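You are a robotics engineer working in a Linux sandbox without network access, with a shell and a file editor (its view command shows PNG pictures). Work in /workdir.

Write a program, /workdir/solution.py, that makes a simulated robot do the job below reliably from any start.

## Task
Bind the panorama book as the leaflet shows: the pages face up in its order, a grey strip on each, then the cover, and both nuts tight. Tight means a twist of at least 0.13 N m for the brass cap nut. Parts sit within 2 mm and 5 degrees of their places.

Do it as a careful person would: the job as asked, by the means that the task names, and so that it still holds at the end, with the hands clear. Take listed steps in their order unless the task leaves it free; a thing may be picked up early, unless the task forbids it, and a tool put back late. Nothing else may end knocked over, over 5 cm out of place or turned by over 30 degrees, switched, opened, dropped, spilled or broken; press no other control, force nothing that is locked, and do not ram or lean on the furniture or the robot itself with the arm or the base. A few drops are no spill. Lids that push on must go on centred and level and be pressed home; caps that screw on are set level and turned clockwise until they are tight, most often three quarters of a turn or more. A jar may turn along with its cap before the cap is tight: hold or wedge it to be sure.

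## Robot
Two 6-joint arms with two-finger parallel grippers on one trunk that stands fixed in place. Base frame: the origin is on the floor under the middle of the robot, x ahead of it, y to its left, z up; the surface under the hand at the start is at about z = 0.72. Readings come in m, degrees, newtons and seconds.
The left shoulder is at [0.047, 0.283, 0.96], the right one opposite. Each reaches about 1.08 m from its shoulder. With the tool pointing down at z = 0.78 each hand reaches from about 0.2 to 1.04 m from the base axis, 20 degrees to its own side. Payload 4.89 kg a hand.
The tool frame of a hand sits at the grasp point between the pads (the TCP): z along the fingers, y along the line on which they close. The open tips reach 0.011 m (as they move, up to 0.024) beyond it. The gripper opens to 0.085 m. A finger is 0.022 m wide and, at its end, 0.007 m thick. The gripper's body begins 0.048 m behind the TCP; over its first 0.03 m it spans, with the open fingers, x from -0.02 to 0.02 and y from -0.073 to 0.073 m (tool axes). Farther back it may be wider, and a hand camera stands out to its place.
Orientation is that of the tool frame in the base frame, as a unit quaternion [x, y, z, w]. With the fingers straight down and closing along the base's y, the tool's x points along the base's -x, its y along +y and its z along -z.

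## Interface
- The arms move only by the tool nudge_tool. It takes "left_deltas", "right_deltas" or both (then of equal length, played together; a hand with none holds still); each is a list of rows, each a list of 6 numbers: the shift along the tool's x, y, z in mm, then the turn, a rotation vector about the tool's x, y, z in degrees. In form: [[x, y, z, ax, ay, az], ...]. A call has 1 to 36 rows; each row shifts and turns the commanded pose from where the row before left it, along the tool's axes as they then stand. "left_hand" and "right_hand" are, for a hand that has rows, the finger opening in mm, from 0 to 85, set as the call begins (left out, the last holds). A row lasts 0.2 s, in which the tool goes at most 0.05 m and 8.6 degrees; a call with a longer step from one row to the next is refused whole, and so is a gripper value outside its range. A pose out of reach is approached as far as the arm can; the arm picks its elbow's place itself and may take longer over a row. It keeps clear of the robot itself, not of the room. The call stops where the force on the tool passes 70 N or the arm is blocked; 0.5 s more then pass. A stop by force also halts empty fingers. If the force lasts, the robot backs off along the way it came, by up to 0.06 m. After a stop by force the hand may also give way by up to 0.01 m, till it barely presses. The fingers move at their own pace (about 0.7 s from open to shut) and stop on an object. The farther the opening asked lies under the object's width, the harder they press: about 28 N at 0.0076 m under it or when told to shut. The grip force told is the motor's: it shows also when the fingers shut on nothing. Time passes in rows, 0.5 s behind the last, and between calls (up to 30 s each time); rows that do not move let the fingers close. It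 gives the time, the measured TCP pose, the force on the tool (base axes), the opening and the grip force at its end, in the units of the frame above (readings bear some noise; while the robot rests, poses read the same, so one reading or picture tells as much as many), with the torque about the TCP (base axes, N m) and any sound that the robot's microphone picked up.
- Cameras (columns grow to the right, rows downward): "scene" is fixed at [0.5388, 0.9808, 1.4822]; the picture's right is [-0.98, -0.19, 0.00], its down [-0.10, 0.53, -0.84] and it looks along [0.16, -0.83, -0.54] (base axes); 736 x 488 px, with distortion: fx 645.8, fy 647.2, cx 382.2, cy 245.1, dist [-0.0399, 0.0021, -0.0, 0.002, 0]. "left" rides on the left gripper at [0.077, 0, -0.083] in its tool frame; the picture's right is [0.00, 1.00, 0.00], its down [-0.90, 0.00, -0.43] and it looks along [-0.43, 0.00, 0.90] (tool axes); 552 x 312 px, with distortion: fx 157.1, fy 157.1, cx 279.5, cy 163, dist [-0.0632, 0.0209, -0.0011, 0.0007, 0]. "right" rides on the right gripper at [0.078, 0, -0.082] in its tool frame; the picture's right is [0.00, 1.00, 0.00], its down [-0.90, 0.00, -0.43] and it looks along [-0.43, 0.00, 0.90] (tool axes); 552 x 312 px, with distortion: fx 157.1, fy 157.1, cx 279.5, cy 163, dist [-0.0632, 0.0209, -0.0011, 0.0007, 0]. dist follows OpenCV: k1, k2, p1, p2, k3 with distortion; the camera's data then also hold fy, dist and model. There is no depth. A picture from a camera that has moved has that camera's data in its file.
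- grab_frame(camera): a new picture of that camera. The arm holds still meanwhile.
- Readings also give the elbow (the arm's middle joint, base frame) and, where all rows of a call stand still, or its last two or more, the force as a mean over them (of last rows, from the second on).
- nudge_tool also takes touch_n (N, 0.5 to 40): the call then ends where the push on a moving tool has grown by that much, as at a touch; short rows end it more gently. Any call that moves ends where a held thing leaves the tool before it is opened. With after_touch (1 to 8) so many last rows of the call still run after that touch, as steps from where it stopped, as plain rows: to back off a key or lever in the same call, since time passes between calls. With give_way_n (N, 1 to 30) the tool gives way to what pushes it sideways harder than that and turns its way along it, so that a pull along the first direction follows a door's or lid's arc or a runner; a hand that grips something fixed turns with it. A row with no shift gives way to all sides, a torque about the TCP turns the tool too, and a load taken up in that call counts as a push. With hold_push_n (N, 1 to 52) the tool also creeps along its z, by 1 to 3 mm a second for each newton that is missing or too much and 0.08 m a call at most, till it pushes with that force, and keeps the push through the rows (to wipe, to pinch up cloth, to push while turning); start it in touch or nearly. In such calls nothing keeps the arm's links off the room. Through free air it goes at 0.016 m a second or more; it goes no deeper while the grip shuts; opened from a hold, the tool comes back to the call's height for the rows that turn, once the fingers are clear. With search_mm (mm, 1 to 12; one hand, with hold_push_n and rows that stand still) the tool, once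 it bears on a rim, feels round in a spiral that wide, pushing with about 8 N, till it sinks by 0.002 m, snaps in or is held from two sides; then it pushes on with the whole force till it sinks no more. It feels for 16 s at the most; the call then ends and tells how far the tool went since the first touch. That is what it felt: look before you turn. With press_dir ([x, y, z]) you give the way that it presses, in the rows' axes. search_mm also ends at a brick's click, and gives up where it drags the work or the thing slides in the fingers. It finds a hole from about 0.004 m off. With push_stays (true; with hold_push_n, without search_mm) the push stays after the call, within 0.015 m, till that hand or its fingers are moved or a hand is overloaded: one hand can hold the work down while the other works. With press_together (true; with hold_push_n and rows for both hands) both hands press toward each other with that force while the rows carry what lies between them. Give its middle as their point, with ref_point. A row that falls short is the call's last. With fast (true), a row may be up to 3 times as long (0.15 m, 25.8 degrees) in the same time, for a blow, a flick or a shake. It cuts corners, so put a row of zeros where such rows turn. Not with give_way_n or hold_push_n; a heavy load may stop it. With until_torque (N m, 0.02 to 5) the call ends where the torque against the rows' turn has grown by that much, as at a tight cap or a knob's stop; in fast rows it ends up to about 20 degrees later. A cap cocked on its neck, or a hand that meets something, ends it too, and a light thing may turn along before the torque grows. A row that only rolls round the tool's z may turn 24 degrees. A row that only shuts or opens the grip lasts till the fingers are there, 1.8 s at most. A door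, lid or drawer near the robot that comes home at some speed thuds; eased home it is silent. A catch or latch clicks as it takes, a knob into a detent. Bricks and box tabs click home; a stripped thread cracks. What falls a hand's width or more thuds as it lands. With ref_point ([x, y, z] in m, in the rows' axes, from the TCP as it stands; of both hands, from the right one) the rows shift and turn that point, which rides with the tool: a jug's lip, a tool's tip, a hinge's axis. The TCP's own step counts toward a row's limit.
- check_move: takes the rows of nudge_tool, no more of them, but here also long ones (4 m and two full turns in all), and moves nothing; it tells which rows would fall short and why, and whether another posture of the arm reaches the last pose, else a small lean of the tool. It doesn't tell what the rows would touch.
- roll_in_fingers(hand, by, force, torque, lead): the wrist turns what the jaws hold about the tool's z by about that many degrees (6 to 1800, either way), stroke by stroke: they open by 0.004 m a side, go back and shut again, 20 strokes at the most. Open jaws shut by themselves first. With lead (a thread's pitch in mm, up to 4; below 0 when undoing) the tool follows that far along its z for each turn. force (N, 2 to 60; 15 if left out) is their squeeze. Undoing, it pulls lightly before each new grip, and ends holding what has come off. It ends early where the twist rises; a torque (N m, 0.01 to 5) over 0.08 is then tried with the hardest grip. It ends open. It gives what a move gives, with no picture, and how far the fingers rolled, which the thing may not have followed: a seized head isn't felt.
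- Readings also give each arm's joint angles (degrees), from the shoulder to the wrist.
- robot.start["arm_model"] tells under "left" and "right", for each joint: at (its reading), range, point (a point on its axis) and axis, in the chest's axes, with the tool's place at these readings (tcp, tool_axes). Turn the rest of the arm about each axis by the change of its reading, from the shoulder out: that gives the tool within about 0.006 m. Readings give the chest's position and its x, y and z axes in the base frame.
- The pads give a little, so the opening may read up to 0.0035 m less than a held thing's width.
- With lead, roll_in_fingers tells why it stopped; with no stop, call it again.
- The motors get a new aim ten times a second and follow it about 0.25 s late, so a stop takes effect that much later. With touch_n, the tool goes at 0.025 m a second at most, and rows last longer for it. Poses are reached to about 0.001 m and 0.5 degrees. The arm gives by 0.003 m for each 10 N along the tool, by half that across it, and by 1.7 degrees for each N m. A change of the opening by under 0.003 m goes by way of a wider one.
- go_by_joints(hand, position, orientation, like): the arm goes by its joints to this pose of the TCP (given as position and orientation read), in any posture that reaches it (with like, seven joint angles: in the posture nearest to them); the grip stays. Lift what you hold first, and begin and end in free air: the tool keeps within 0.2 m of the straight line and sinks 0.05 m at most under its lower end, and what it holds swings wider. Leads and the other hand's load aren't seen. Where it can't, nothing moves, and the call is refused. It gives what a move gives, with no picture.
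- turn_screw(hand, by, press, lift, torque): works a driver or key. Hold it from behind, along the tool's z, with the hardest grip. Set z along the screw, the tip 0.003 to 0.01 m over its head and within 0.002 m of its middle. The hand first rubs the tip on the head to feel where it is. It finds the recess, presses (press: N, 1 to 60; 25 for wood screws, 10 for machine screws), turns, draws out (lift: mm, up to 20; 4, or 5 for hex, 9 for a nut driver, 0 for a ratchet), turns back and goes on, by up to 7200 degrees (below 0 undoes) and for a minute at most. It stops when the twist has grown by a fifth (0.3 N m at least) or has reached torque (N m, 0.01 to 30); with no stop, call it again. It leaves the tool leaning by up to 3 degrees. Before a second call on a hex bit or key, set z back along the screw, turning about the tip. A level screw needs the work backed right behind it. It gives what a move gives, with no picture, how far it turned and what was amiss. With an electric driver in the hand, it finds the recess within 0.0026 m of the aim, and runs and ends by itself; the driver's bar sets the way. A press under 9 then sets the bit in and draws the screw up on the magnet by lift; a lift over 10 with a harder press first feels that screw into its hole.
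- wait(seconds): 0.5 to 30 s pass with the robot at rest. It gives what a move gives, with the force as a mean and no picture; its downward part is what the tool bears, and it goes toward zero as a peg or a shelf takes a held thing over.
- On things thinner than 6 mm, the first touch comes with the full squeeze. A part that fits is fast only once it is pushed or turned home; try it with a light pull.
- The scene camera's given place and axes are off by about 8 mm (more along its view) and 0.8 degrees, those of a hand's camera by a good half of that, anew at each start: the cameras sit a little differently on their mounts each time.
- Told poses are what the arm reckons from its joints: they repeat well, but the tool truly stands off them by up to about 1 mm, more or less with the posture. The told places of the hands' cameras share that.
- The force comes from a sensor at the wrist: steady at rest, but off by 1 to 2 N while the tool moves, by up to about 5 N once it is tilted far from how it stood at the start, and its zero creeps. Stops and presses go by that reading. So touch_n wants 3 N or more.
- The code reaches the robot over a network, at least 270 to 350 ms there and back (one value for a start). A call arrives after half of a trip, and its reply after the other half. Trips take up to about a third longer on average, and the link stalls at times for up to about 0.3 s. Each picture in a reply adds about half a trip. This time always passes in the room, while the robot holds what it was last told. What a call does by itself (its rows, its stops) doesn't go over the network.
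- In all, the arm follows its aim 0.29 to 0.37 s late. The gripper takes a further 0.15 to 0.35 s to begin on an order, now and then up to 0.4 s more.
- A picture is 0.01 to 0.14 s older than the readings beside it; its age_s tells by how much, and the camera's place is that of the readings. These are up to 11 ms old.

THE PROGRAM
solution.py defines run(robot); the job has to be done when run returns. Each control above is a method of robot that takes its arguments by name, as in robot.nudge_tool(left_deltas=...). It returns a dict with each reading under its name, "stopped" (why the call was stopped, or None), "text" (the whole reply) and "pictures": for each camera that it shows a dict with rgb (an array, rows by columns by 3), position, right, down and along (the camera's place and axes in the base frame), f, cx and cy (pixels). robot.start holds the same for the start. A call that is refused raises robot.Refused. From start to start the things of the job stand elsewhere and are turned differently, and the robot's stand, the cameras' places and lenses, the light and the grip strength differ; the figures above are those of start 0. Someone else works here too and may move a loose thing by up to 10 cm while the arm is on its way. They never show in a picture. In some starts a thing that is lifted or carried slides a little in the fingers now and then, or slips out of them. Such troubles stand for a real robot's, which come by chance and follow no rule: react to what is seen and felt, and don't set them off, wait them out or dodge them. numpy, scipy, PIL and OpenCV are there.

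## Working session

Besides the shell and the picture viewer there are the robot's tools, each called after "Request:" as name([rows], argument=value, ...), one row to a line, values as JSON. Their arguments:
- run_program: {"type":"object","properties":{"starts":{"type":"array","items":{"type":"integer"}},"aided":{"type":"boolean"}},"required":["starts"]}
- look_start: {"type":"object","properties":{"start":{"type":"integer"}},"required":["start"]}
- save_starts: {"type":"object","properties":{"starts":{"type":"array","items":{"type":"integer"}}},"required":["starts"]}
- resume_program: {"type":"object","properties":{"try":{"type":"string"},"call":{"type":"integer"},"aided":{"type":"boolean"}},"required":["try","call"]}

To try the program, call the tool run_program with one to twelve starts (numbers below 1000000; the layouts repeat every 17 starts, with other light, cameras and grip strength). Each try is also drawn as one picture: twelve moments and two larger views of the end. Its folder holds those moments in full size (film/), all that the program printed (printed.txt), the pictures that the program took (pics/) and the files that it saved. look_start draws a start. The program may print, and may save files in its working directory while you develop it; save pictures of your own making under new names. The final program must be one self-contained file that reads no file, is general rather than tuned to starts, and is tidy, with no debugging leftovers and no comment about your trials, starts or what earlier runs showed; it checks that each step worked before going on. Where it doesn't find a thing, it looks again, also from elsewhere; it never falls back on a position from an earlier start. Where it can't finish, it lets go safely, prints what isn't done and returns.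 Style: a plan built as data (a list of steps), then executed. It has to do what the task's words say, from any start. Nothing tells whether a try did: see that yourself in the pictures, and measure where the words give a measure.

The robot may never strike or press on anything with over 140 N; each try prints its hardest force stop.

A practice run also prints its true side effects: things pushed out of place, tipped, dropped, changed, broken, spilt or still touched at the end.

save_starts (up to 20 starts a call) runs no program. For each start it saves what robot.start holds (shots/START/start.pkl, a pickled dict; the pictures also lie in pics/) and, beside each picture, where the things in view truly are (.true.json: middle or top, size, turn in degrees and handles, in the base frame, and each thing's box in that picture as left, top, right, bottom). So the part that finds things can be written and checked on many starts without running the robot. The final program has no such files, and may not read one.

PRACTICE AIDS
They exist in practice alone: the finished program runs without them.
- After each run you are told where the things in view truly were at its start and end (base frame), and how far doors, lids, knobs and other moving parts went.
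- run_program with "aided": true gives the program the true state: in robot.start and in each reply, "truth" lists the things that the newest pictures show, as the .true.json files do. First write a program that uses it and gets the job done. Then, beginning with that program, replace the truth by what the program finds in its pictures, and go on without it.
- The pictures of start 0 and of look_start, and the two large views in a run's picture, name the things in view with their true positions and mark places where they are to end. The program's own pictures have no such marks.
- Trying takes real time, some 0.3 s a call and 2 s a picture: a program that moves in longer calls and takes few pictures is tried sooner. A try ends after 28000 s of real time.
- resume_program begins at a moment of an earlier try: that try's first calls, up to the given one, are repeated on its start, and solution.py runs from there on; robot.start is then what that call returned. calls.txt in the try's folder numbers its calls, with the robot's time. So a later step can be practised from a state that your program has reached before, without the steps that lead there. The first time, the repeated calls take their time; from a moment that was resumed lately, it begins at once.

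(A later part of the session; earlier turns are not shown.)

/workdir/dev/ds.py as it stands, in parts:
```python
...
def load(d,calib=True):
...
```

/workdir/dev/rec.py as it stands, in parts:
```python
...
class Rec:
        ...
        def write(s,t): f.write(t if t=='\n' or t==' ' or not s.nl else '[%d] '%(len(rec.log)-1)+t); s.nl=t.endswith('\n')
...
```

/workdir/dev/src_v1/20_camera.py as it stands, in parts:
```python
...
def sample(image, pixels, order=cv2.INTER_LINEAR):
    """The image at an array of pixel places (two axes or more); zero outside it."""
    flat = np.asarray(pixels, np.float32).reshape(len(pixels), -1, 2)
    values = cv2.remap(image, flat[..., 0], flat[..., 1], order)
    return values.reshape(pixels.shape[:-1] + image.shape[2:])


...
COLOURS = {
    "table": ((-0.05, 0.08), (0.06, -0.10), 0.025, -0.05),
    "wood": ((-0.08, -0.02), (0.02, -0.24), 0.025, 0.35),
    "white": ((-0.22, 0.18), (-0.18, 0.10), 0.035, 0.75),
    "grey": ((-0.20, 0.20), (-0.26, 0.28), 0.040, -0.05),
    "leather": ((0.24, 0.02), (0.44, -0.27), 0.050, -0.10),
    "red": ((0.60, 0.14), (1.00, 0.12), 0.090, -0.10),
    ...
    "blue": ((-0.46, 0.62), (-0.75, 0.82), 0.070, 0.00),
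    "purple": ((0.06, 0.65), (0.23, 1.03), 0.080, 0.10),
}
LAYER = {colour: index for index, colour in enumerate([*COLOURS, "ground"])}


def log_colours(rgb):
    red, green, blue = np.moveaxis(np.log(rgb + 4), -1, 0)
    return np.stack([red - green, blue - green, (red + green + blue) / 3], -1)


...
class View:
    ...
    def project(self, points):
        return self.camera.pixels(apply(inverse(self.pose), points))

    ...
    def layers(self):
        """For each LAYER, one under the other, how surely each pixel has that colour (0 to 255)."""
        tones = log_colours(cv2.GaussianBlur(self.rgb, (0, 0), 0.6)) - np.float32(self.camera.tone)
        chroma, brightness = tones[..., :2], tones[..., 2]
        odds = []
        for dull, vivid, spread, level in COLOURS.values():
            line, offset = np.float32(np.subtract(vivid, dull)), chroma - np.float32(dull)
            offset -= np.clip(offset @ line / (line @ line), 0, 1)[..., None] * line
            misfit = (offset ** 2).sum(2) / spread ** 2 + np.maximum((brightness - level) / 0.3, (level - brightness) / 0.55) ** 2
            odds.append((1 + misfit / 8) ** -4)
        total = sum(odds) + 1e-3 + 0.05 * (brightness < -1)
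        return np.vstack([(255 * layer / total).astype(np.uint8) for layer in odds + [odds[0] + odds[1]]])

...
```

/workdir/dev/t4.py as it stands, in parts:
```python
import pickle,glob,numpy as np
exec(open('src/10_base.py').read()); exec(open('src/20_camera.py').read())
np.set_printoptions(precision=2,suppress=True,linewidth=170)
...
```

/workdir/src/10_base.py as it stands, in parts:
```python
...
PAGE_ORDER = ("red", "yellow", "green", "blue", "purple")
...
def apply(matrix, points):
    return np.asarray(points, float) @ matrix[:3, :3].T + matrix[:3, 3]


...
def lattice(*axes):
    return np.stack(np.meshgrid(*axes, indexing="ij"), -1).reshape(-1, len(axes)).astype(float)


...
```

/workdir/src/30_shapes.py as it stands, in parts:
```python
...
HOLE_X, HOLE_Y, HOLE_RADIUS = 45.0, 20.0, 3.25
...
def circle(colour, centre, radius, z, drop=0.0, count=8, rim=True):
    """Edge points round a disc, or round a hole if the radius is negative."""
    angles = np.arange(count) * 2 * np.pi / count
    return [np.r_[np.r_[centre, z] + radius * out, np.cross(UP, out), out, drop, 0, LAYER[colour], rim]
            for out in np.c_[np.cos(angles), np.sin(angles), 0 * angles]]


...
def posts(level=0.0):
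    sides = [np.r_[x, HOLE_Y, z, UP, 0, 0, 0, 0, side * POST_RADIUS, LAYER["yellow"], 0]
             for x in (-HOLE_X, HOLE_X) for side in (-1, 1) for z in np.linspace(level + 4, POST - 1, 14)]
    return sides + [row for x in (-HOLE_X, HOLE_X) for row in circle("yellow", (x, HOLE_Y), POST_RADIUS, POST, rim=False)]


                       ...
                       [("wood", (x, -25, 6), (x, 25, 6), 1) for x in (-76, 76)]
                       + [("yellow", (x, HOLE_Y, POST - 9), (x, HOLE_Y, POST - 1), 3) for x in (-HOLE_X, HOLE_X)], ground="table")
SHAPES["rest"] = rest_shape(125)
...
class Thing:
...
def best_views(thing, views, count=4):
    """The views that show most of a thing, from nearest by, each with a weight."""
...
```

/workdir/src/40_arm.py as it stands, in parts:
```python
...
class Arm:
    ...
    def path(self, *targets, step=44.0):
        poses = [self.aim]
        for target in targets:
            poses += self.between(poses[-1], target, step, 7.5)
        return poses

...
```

View /workdir/v/a.png

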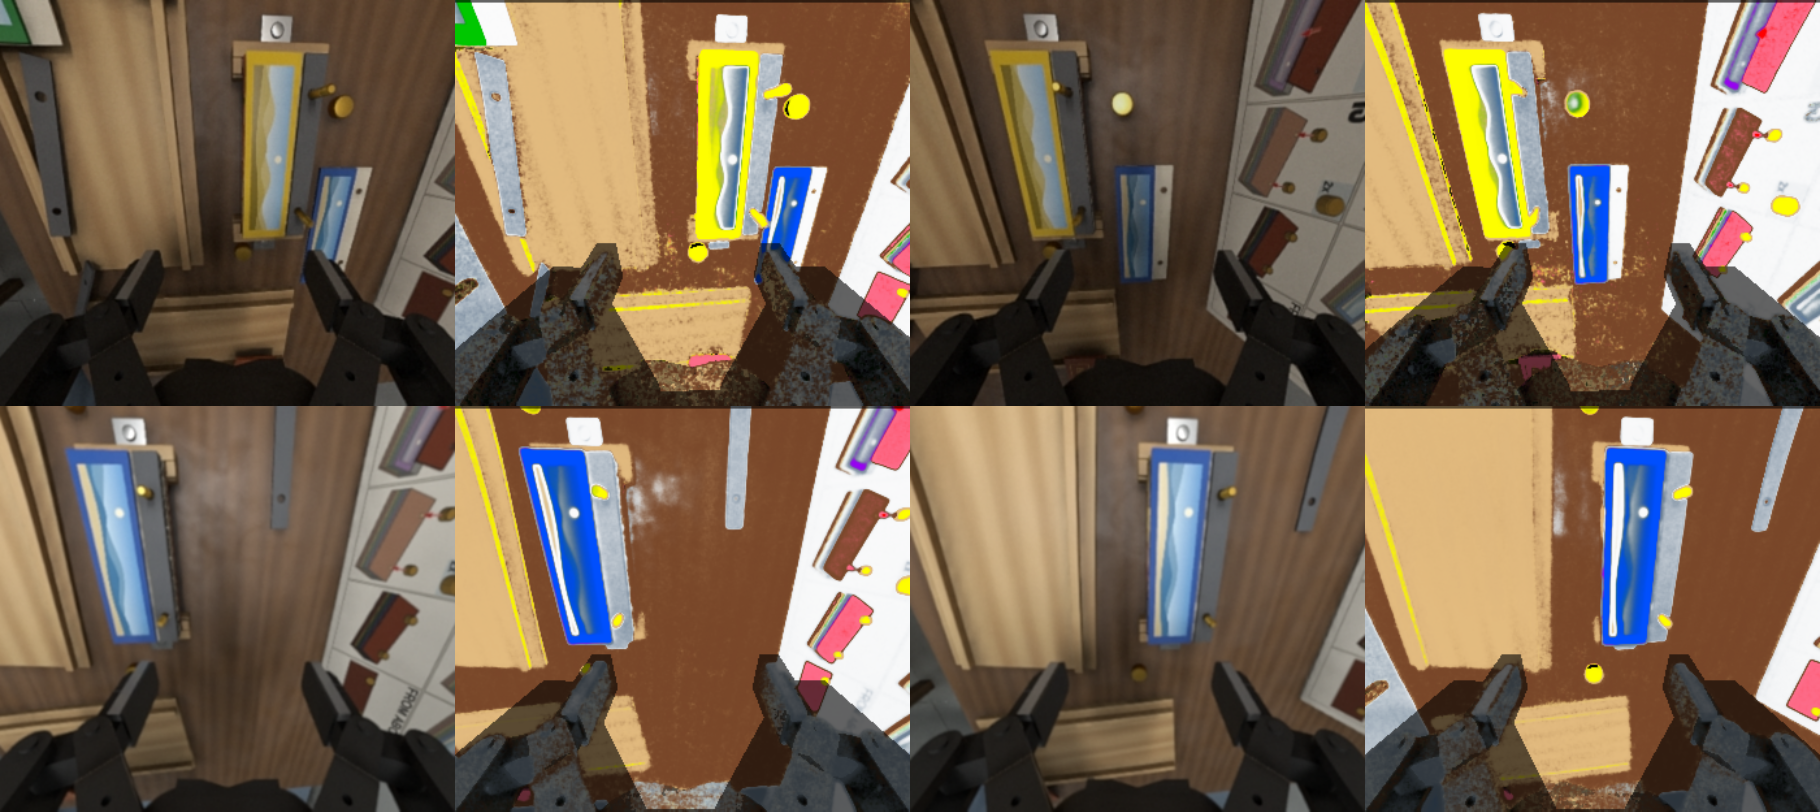

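```bash
cd /workdir/dev; cat > t19.py <<'E'
from ds import *
R=pickle.load(open('cache/ref.pkl','rb')); S={}
PTS={'strip':[('grey',lattice((-60,-30,-15,0,15,30,60),[0],[3.5]))],'cover':[('leather',lattice((-60,-30,0,30,60),[18,24],[4]))],'nut':[('brass',lattice((-4,0,4),(-4,0,4),[11.5]))]}
for c in PAGE_ORDER: PTS[c]=[('white',lattice((-60,-30,0,30,60),[19],[2])),(c,np.r_[lattice((-66,66),(-20,-10,0),[5.5])])]
for s in range(17):
    V,cams,T,_=load(s)
    for h in V:
        for k,p,sc in R[s]:
            if k not in PTS or sc<0.55: continue
            for w,v in best_views(Thing(k,p),V[h],6):
              for name,pts in PTS[k]:
                px=v.project(apply(p,pts))[None]; ok=sample(v.clear,px)[0]>0.99
                S.setdefault((name,h),[]).append((log_colours(sample(cv2.GaussianBlur(v.rgb,(0,0),0.6),px))-v.camera.tone)[0][ok])
for (n,h),A in sorted(S.items()):
    A=np.vstack(A); print(n,h[0],len(A),*[np.percentile(A[:,i],(3,15,50,85,97)) for i in range(3)])
E
python3 t19.py
```

```text
blue l 210 [-0.7  -0.64 -0.51 -0.3  -0.22] [0.4  0.5  0.66 0.76 0.8 ] [-0.36 -0.19 -0.03  0.12  0.25]
blue r 569 [-0.72 -0.66 -0.6  -0.53 -0.43] [0.61 0.69 0.73 0.77 0.79] [-0.37 -0.15  0.02  0.15  0.26]
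brass l 1598 [-0.2  -0.04 -0.01  0.01  0.02] [-0.72 -0.67 -0.59 -0.43 -0.24] [-0.44 -0.23  0.07  0.52  0.92]
brass r 1603 [-0.22 -0.06  0.02  0.04  0.05] [-0.74 -0.71 -0.63 -0.46  0.02] [-0.21  0.06  0.27  0.79  1.09]
green l 568 [-1.02 -0.97 -0.88 -0.8  -0.69] [-0.38 -0.34 -0.29 -0.25 -0.19] [-0.62 -0.36 -0.12  0.07  0.19]
green r 267 [-1.02 -0.96 -0.86 -0.76 -0.54] [-0.41 -0.38 -0.33 -0.25 -0.06] [-0.43 -0.03  0.13  0.23  0.41]
grey l 2516 [-0.27 -0.26 -0.25 -0.24 -0.22] [0.23 0.25 0.26 0.28 0.29] [-0.51 -0.27 -0.03  0.14  0.23]
grey r 2252 [-0.25 -0.24 -0.22 -0.21 -0.2 ] [0.2  0.21 0.23 0.24 0.25] [-0.27 -0.05  0.17  0.27  0.33]
leather l 181 [0.27 0.31 0.34 0.36 0.38] [-0.23 -0.19 -0.16 -0.12 -0.09] [-0.51 -0.43 -0.24 -0.12 -0.03]
leather r 1004 [0.21 0.26 0.32 0.37 0.41] [-0.28 -0.19 -0.1  -0.03  0.01] [-0.54 -0.38 -0.12  0.07  0.19]
purple l 582 [0.08 0.1  0.14 0.19 0.22] [0.78 0.84 0.89 0.96 1.  ] [-0.36 -0.17  0.08  0.27  0.35]
purple r 221 [0.01 0.11 0.16 0.21 0.25] [0.65 0.77 0.84 0.92 0.97] [-0.02  0.22  0.32  0.43  0.49]
red l 581 [0.58 0.71 0.81 0.91 0.98] [0.01 0.08 0.13 0.16 0.18] [-0.56 -0.3  -0.06  0.1   0.18]
red r 198 [0.46 0.62 0.81 0.91 0.97] [-0.04  0.02  0.1   0.12  0.15] [-0.26 -0.03  0.11  0.23  0.36]
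white l 1867 [-0.23 -0.22 -0.21 -0.2  -0.19] [0.13 0.15 0.16 0.17 0.19] [0.29 0.55 0.76 0.92 1.  ]
white r 1628 [-0.2  -0.19 -0.18 -0.18 -0.16] [0.09 0.11 0.12 0.14 0.15] [0.41 0.68 0.86 1.03 1.08]
yellow l 211 [-0.16 -0.1  -0.08 -0.05 -0.04] [-1.08 -0.99 -0.77 -0.49 -0.22] [-0.33 -0.    0.25  0.43  0.54]
yellow r 578 [-0.07 -0.06 -0.05 -0.03 -0.02] [-1.13 -1.04 -0.92 -0.8  -0.6 ] [-0.06  0.17  0.34  0.46  0.54]
```

```bash
cd /workdir; python3 - <<'E'
f='src/20_camera.py'; s=open(f).read()
s=s.replace('''    "white": ((-0.22, 0.18), (-0.18, 0.10), 0.035, 0.75),
    "grey": ((-0.20, 0.20), (-0.26, 0.28), 0.040, -0.05),
''','''    "white": ((-0.21, 0.16), (-0.18, 0.11), 0.028, 0.85),
    "grey": ((-0.21, 0.21), (-0.26, 0.28), 0.035, 0.12),
''')
s=s.replace('''    "purple": ((0.06, 0.65), (0.23, 1.03), 0.080, 0.10),
}
LAYER = {colour: index for index, colour in enumerate([*COLOURS, "ground"])}''','''    "purple": ((0.06, 0.65), (0.23, 1.03), 0.080, 0.10),
    "gleam": ((-0.24, -0.02), (-0.16, -0.45), 0.040, 1.00),
}
BLENDS = {**{colour: (colour,) for colour in COLOURS if colour != "gleam"},
          "ground": ("table", "wood"), "brass": ("yellow", "gleam")}
LAYER = {colour: index for index, colour in enumerate(BLENDS)}''')
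s=s.replace('''        odds = []
        for dull, vivid, spread, level in COLOURS.values():''','''        odds = {}
        for colour, (dull, vivid, spread, level) in COLOURS.items():''').replace('''            odds.append((1 + misfit / 8) ** -4)
        total = sum(odds) + 1e-3 + 0.05 * (brightness < -1)
        return np.vstack([(255 * layer / total).astype(np.uint8) for layer in odds + [odds[0] + odds[1]]])''','''            odds[colour] = (1 + misfit / 8) ** -4
        total = sum(odds.values()) + 1e-3 + 0.05 * (brightness < -1)
        return np.vstack([(255 * sum(odds[colour] for colour in blend) / total).astype(np.uint8) for blend in BLENDS.values()])''')
open(f,'w').write(s)
f='src/30_shapes.py'; s=open(f).read()
s=s.replace('LAYER["yellow"]','LAYER["brass"]').replace('circle("yellow"','circle("brass"').replace('[("yellow", (x, HOLE_Y','[("brass", (x, HOLE_Y')
open(f,'w').write(s)
E
cd dev; python3 - <<'E'
f='t19.py'; s=open(f).read()
s=s.replace("for (n,h),A in sorted(S.items()):","A=np.vstack(S['brass','l']+S['brass','r']); B=A[A[:,2]>0.75]; print(B[np.argsort(B[:,1])][::len(B)//25])\nfor (n,h),A in []:"); open('/tmp/t19b.py','w').write('import sys; sys.path.insert(0,"/workdir/dev")\n'+s)
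E
(python3 /tmp/t19b.py > /tmp/c.txt; python3 t12.py 0 1 2 3 4 5 6 7 > /tmp/a.txt 2>&1) & python3 t12.py 8 9 10 11 12 13 14 15 16 > /tmp/b.txt 2>&1; wait; cat /tmp/c.txt | tr -d '\n'; echo; cat /tmp/a.txt /tmp/b.txt | cut -c1-400
```

```text
0 2.5 6.1 MISS strip [940. 146.]
1 2.9 7.7 nut[ 909. -123.] e[-4. -2. -0.] dy0 t0/0 s0.83
2 2.9 6.6 MISS strip [685. -84.]
3 2.9 9.7 
4 2.8 9.1 MISS strip [ 723. -137.]
5 2.8 11.2 leaflet[1053. -200.] e[1. 5. 0.] dy0 t0/0 s0.70; EXTRA rest [902. 532. 728.] 0.65
6 2.6 8.0 strip[ 621. -100.] e[0. 0. 1.] dy-0 t0/26 s0.76; MISS strip [781. -56.]
7 2.5 10.6 red[925. 170.] e[-1.  1.  5.] dy1 t0/1 s0.93; purple[810. 163.] e[-1.  0.  4.] dy1 t8/8 s0.91; short rest[ 761. -246.] e[10. -0.  0.] dy-0 t0/0 s0.82; rest[689.  17.] e[ 1. -9.  0.] dy-0 t0/0 s0.65
8 2.8 4.8 MISS strip [667. 149.]; MISS strip [711. -96.]
9 2.4 8.0 EXTRA nut [ 933. -332.  726.] 0.43
10 2.5 7.8 EXTRA nut [ 931. -315.  734.] 0.61
11 2.8 13.0 
12 2.9 10.4 leaflet[992. -93.] e[ 1. -5.  0.] dy-0 t0/0 s0.82
13 3.0 8.8 strip[640.  24.] e[-42.  10.   2.] dy0 t6/6 s0.80; MISS strip [631. -62.]; EXTRA strip [ 568. -103.  745.] 0.55
14 2.8 8.8 
15 2.5 8.3 MISS rest [ 741. -294.]
16 2.4 7.0 MISS strip [ 670. -167.]Traceback (most recent call last):
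  File "/tmp/t19b.py", line 15, in <module>
    A=np.vstack(S['brass','l']+S['brass','r']); B=A[A[:,2]>0.75]; print(B[np.argsort(B[:,1])][::len(B)//25])
                ~^^^^^^^^^^^^^
KeyError: ('brass', 'l')
```

```bash
cd /workdir; ls; wc -l src/*; cat src/10_base.py src/20_camera.py
```

```text
dev
pics
runs
shots
solution.py
src
start0
v
  119 src/10_base.py
  250 src/20_camera.py
  262 src/30_shapes.py
  236 src/35_scene.py
  129 src/40_arm.py
  147 src/45_grasps.py
  528 src/50_job.py
 1671 total
"""Binds the panorama book: five pages with a strip on each, the cover, two cap nuts.

The hand cameras are calibrated on the spot, the loose parts are found by colour and measured by
fitting their edges, and each step of PLAN is then picked, threaded on the posts and checked.
Lengths are in mm and poses are 4 x 4 matrices in the base frame unless said otherwise.
"""
import copy
import itertools
from dataclasses import dataclass, replace
from functools import cached_property

import cv2
import numpy as np
from scipy.optimize import least_squares
from scipy.spatial.transform import Rotation

PAGE_ORDER = ("red", "yellow", "green", "blue", "purple")
PLAN = [{"do": "survey"},
        *({"do": "thread", "part": part} for page in PAGE_ORDER for part in (page, "strip")),
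        {"do": "thread", "part": "cover"},
        {"do": "screw", "post": 0},
        {"do": "screw", "post": 1},
        {"do": "withdraw"}]

TABLE = 720.0
UP = np.array([0.0, 0.0, 1.0])


class Trouble(Exception):
    """A step did not work out as it should."""


# ---------------------------------------------------------------------------------- geometry

def pose(position=(0, 0, 0), axes=None):
    matrix = np.eye(4)
    matrix[:3, 3] = position
    if axes is not None:
        matrix[:3, :3] = axes
    return matrix


def turn(axis, degrees):
    return pose(axes=Rotation.from_euler(axis, degrees, degrees=True).as_matrix())


def twist(vector):
    """The pose for a shift and a rotation vector (radians)."""
    return pose(vector[:3], Rotation.from_rotvec(vector[3:6]).as_matrix())


def untwist(matrix):
    return np.r_[matrix[:3, 3], Rotation.from_matrix(matrix[:3, :3]).as_rotvec()]


def inverse(matrix):
    return pose(-matrix[:3, :3].T @ matrix[:3, 3], matrix[:3, :3].T)


def apply(matrix, points):
    return np.asarray(points, float) @ matrix[:3, :3].T + matrix[:3, 3]


def shifted(matrix, shift):
    return pose(shift) @ matrix


def levelled(matrix, height):
    return pose(np.r_[matrix[:2, 3], height]) @ turn("z", heading(matrix))


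def distance(first, second):
    return np.linalg.norm((first - second)[:3, 3])


def unit(vectors):
    return vectors / np.maximum(np.linalg.norm(vectors, axis=-1, keepdims=True), 1e-12)


def wrap(degrees):
    return (degrees + 180.0) % 360.0 - 180.0


def heading(matrix):
    return np.degrees(np.arctan2(matrix[1, 0], matrix[0, 0]))


def slope(matrix):
    """Angle between the pose's z axis and the vertical, whichever way up."""
    return np.degrees(np.arccos(min(1.0, abs(matrix[2, 2]))))


def lattice(*axes):
    return np.stack(np.meshgrid(*axes, indexing="ij"), -1).reshape(-1, len(axes)).astype(float)


def corners(box):
    return lattice(box[0:2], box[2:4], box[4:6])


FINGERS_DOWN = turn("y", 180)


def tool_pose(position, yaw, lean=(0.0, 0.0)):
    """Fingers down, turned by yaw, then leant by a level rotation vector (radians)."""
    return twist(np.r_[position, lean, 0.0]) @ turn("z", yaw) @ FINGERS_DOWN


def yaw_and_lean(tool):
    axis = np.cross(-UP, tool[:3, 2])
    lean = unit(axis) * np.arccos(np.clip(-tool[2, 2], -1, 1))
    return heading(twist(np.r_[0, 0, 0, -lean]) @ tool @ FINGERS_DOWN), lean[:2]


def tip_reach(opening):
    """How far the finger tips stand beyond the TCP; they swing forward as they close."""
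    return float(np.interp(opening, (0, 16, 26, 40, 48, 56, 63, 70, 78, 85),
                           (24.0, 24.3, 23.8, 22.5, 21.3, 19.8, 18.2, 16.3, 13.6, 10.8)))


# ----------------------------------------------------------------------------------- cameras

def told_pose(picture):
    axes = Rotation.from_matrix(np.c_[picture["right"], picture["down"], picture["along"]])
    return pose(np.array(picture["position"]) * 1000, axes.as_matrix())


def sample(image, pixels, order=cv2.INTER_LINEAR):
    """The image at an array of pixel places (two axes or more); zero outside it."""
    flat = np.asarray(pixels, np.float32).reshape(len(pixels), -1, 2)
    values = cv2.remap(image, flat[..., 0], flat[..., 1], order)
    return values.reshape(pixels.shape[:-1] + image.shape[2:])


def peak(curves):
    """Place of each curve's maximum, to a fraction of a step."""
    rows = np.arange(len(curves))
    best = np.clip(curves.argmax(1), 1, curves.shape[1] - 2)
    left, middle, right = (curves[rows, best + k] for k in (-1, 0, 1))
    return best + np.clip(0.5 * (left - right) / np.minimum(left - 2 * middle + right, -1e-9), -1, 1)


def tamed(misfits):
    """Misfits rescaled so that the large ones count little in a sum of squares."""
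    return np.sign(misfits) * np.sqrt(np.log1p(misfits ** 2))


class Camera:
    """A hand camera. `told` is its place on the tool as told; `fix` takes that to the true one."""

    def __init__(self, picture, tool):
        self.told = inverse(tool) @ told_pose(picture)
        self.fix, self.tone = np.eye(4), np.zeros(3)
        self.focal = np.array([picture["f"], picture["fy"]])
        self.centre = np.array([picture["cx"], picture["cy"]])
        self.dist = picture["dist"]
        self.shape = picture["rgb"].shape[:2]
        grid = lattice(range(self.shape[0]), range(self.shape[1]))[:, ::-1].reshape(*self.shape, 2)
        self.rays = np.dstack([(grid - self.centre) / self.focal, np.ones(self.shape)])
        for _ in range(12):
            self.rays[..., :2] -= 0.7 * (self.pixels(self.rays) - grid) / self.focal

    @property
    def mount(self):
        return self.told @ self.fix

    def pixels(self, points):
        """Where points, given in the camera's own frame, appear."""
        k1, k2, p1, p2, k3 = self.dist
        depth = np.maximum(points[..., 2], 1.0)
        x, y = points[..., 0] / depth, points[..., 1] / depth
        r = np.minimum(x * x + y * y, 9.0)
        gain = 1 + r * (k1 + r * (k2 + r * k3))
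        return self.centre + self.focal * np.stack([x * gain + 2 * p1 * x * y + p2 * (r + 2 * x * x),
                                                    y * gain + 2 * p2 * x * y + p1 * (r + 2 * y * y)], -1)

    def clear_of_gripper(self, opening):
        """1 where the picture shows the room, 0 where it shows the gripper."""
        clear = np.ones(self.shape, np.uint8)
        tip, half = tip_reach(opening), opening / 2
        shapes = [corners((-20, 20, -42, 42, -80, -62))]
        for side in (-1, 1):
            shapes.append(corners((-11.5, 11.5, half - 0.3, half + 9, tip - 40, tip + 0.5)) * (1, side, 1))
            shapes.append(np.r_[corners((-15, 15, half + 3, half + 20, tip - 45, tip - 24)),
                                corners((-20, 20, 8, 66, -72, -60))] * (1, side, 1))
        for shape in shapes:
            outline = self.pixels(apply(inverse(self.mount), shape))
            cv2.fillConvexPoly(clear, cv2.convexHull(outline.round().astype(np.int32)), 0)
        clear[[0, -1]] = clear[:, [0, -1]] = 0
        return cv2.erode(clear, np.ones((3, 3), np.uint8)).astype(np.float32)

    def finger_edges(self, views, reach):
        """Points on the edges of the open fingers, where the pictures show them, and the normals."""
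        image = np.median([view.rgb.mean(2) for view in views], 0).astype(np.float32)
        half = np.mean([view.opening for view in views]) / 2
        tip = tip_reach(2 * half)
        edges = [edge for y in (-half, half) for edge in (
            ((7, y, tip), (-7, y, tip), (0, 0, 1)), ((-11, y, tip - 6), (-11, y, tip - 34), (-1, 0, 0)))]
        points = np.vstack([np.linspace(a, b, 8) for a, b, _ in edges])
        along = np.repeat([unit(np.subtract(b, a)) for a, b, _ in edges], 8, 0)
        outward = np.repeat([out for _, _, out in edges], 8, 0)
        places, normals = edge_normals(lambda p: self.pixels(apply(inverse(self.mount), p)), points, along, outward)
        steps = np.arange(-reach - 1, reach + 1.01, 0.25)
        profiles = sample(image, places[:, None] + steps[:, None] * normals[:, None], cv2.INTER_CUBIC)
        found = steps[2] + 0.25 * peak(profiles[:, 4:] - profiles[:, :-4])
        return points, places + found[:, None] * normals, normals

    def calibrate(self, views):
        """Finds the camera's true place from spots that two pictures share and from the fingers."""
        told = np.array([view.told for view in views])
        terms = np.vstack([np.c_[axes[:3, :3] @ self.told[:3, :3].T, np.eye(3)[:, :2]] for axes in told])
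        spans = np.hstack([view.told[:3, 3] - view.reading for view in views])
        self.told = pose(np.linalg.lstsq(terms, spans, rcond=None)[0][:3], self.told[:3, :3])
        state = np.zeros(6)
        for reach in (9, 4, 2):
            if reach > 2:
                first, second, rays, partners = shared_spots(views)
            points, places, normals = self.finger_edges(views, reach)

            def misfit(x):
                poses = told @ twist(x)
                skew = unit(np.cross(np.einsum("nij,nj->ni", poses[first, :3, :3], rays),
                                     np.einsum("nij,nj->ni", poses[second, :3, :3], partners)))
                gaps = np.sum(skew * (poses[first, :3, 3] - poses[second, :3, 3]), 1)
                fingers = np.sum((self.pixels(apply(inverse(self.told @ twist(x)), points)) - places) * normals, 1)
                return np.r_[tamed(gaps / 0.3) * np.sqrt(60 / len(gaps)), tamed(fingers / (0.25 * reach)) * 2,
                             x / (12, 12, 12, 0.02, 0.02, 0.02)]

            state = least_squares(misfit, state, x_scale=(1, 1, 1, 0.005, 0.005, 0.005)).x
            self.fix = twist(state)
        for view in views:
            view.clear = self.clear_of_gripper(view.opening)
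        self.tone = table_tone(views)


def edge_normals(project, points, along, outward):
    """Pixels of points on edges, and the edges' outward normals in the picture."""
    places = project(points)
    normals = unit(project(points + 0.1 * along) - places)[:, ::-1] * (1, -1)
    return places, normals * np.sign(np.sum(normals * (project(points + 0.1 * outward) - places), 1))[:, None]


def shared_spots(views):
    """Marked spots of the table that pairs of views both show: the two views, and a ray in each."""
    centre = np.mean([view.pose[:3, 3] for view in views], 0)
    size = 600
    origin = np.array([centre[0] - size / 2, centre[1] - size / 2, TABLE + 15])
    ground = (origin + lattice(range(size), range(size), [0])).reshape(size, size, 3)
    maps, masks = [], []
    for view in views:
        pixels = view.project(ground)
        maps.append(sample(view.rgb.mean(2), pixels, cv2.INTER_CUBIC))
        near = np.linalg.norm(ground[..., :2] - view.pose[:2, 3], axis=-1) < 200
        mask = (sample(view.clear, pixels) > 0.99) & near & (pixels[..., 1] < 230)
        masks.append(cv2.erode(mask.astype(np.uint8), np.ones((15, 15), np.uint8)))
    pairs = []
    for i, j in itertools.permutations(range(len(views)), 2):
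        both = masks[i] & masks[j]
        if both.sum() < 3000:
            continue
        a, b = (np.clip(maps[k] * 100 / maps[k][both > 0].mean(), 0, 255).astype(np.uint8) for k in (i, j))
        spots = cv2.goodFeaturesToTrack(a, 40, 0.03, 8, mask=both, blockSize=5)
        if spots is None:
            continue
        there, found, _ = cv2.calcOpticalFlowPyrLK(a, b, spots, None, winSize=(11, 11), maxLevel=2)
        back, again, _ = cv2.calcOpticalFlowPyrLK(b, a, there, None, winSize=(11, 11), maxLevel=2)
        for k in np.flatnonzero(found[:, 0] & again[:, 0] & (np.linalg.norm(back - spots, axis=2)[:, 0] < 0.3)):
            pairs.append([i, j] + [apply(inverse(views[n].pose), origin + (spot[k, 0, 1], spot[k, 0, 0], 0))
                                   for n, spot in ((i, spots), (j, there))])
    if len(pairs) < 30:
        raise Trouble("the pictures share too little to calibrate the camera")
    return [np.array(column) for column in zip(*pairs)]


# Each colour runs from a dull to a vivid shade of (log red/green, log blue/green), has a spread
# round that line, and a log brightness. All are taken relative to the table top.
COLOURS = {
    "table": ((-0.05, 0.08), (0.06, -0.10), 0.025, -0.05),
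    "wood": ((-0.08, -0.02), (0.02, -0.24), 0.025, 0.35),
    "white": ((-0.21, 0.16), (-0.18, 0.11), 0.028, 0.85),
    "grey": ((-0.21, 0.21), (-0.26, 0.28), 0.035, 0.12),
    "leather": ((0.24, 0.02), (0.44, -0.27), 0.050, -0.10),
    "red": ((0.60, 0.14), (1.00, 0.12), 0.090, -0.10),
    "yellow": ((-0.03, -0.46), (-0.01, -1.20), 0.070, 0.25),
    "green": ((-0.55, -0.13), (-1.05, -0.38), 0.090, -0.10),
    "blue": ((-0.46, 0.62), (-0.75, 0.82), 0.070, 0.00),
    "purple": ((0.06, 0.65), (0.23, 1.03), 0.080, 0.10),
    "gleam": ((-0.24, -0.02), (-0.16, -0.45), 0.040, 1.00),
}
BLENDS = {**{colour: (colour,) for colour in COLOURS if colour != "gleam"},
          "ground": ("table", "wood"), "brass": ("yellow", "gleam")}
LAYER = {colour: index for index, colour in enumerate(BLENDS)}


def log_colours(rgb):
    red, green, blue = np.moveaxis(np.log(rgb + 4), -1, 0)
    return np.stack([red - green, blue - green, (red + green + blue) / 3], -1)


def table_tone(views):
    """The colour that most of the table under the views has."""
    tones = []
    for view in views:
        pixels = view.project(lattice(*(np.arange(-150, 151, 10) + c for c in view.pose[:2, 3]), [TABLE]))[None]
        tones.append(log_colours(sample(view.rgb, pixels)[sample(view.clear, pixels) > 0.99]))
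    tones = np.vstack(tones)
    tones = tones[(np.abs(tones[:, 0] - 0.28) < 0.18) & (np.abs(tones[:, 1] + 0.28) < 0.22)]
    if len(tones) < 100:
        raise Trouble("the table is not in view")
    tone = np.median(tones, 0)
    for _ in range(3):
        tone = np.median(tones[(tones[:, 2] < tone[2] + 0.2) & (tones[:, 2] > tone[2] - 0.4)
                               & (tones[:, 0] + tones[:, 1] > tone[0] + tone[1] - 0.06)], 0)
    return tone


class View:
    """One picture of a hand camera."""

    def __init__(self, picture, camera, opening, reading):
        self.camera, self.opening, self.reading = camera, opening, reading
        self.told = told_pose(picture)
        self.rgb = picture["rgb"].astype(np.float32)
        self.clear = camera.clear_of_gripper(opening)

    @property
    def pose(self):
        return self.told @ self.camera.fix

    @property
    def tool(self):
        return self.pose @ inverse(self.camera.mount)

    def project(self, points):
        return self.camera.pixels(apply(inverse(self.pose), points))

    def shows(self, place, box):
        """Which pixels look into a box that is given in the frame `place`."""
        frame = inverse(place) @ self.pose
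        near, far = 0.0, np.inf
        for axis in range(3):
            pace = np.float32(self.camera.rays @ frame[axis, :3] + 1e-9)
            first, second = ((bound - frame[axis, 3]) / pace for bound in box[2 * axis:2 * axis + 2])
            near, far = np.maximum(near, np.minimum(first, second)), np.minimum(far, np.maximum(first, second))
        return near < far

    def without(self, pixels):
        """The same view, with these pixels left out of account."""
        view = copy.copy(self)
        view.layers, view.clear = self.layers, self.clear * ~pixels
        return view

    @cached_property
    def layers(self):
        """For each LAYER, one under the other, how surely each pixel has that colour (0 to 255)."""
        tones = log_colours(cv2.GaussianBlur(self.rgb, (0, 0), 0.6)) - np.float32(self.camera.tone)
        chroma, brightness = tones[..., :2], tones[..., 2]
        odds = {}
        for colour, (dull, vivid, spread, level) in COLOURS.items():
            line, offset = np.float32(np.subtract(vivid, dull)), chroma - np.float32(dull)
            offset -= np.clip(offset @ line / (line @ line), 0, 1)[..., None] * line
            misfit = (offset ** 2).sum(2) / spread ** 2 + np.maximum((brightness - level) / 0.3, (level - brightness) / 0.55) ** 2
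            odds[colour] = (1 + misfit / 8) ** -4
        total = sum(odds.values()) + 1e-3 + 0.05 * (brightness < -1)
        return np.vstack([(255 * sum(odds[colour] for colour in blend) / total).astype(np.uint8) for blend in BLENDS.values()])

    def colour_at(self, pixels, layer):
        rows = np.clip(pixels[..., 1], 0, len(self.rgb) - 1) + len(self.rgb) * layer
        return sample(self.layers, np.stack([pixels[..., 0], rows], -1)) / 255
```

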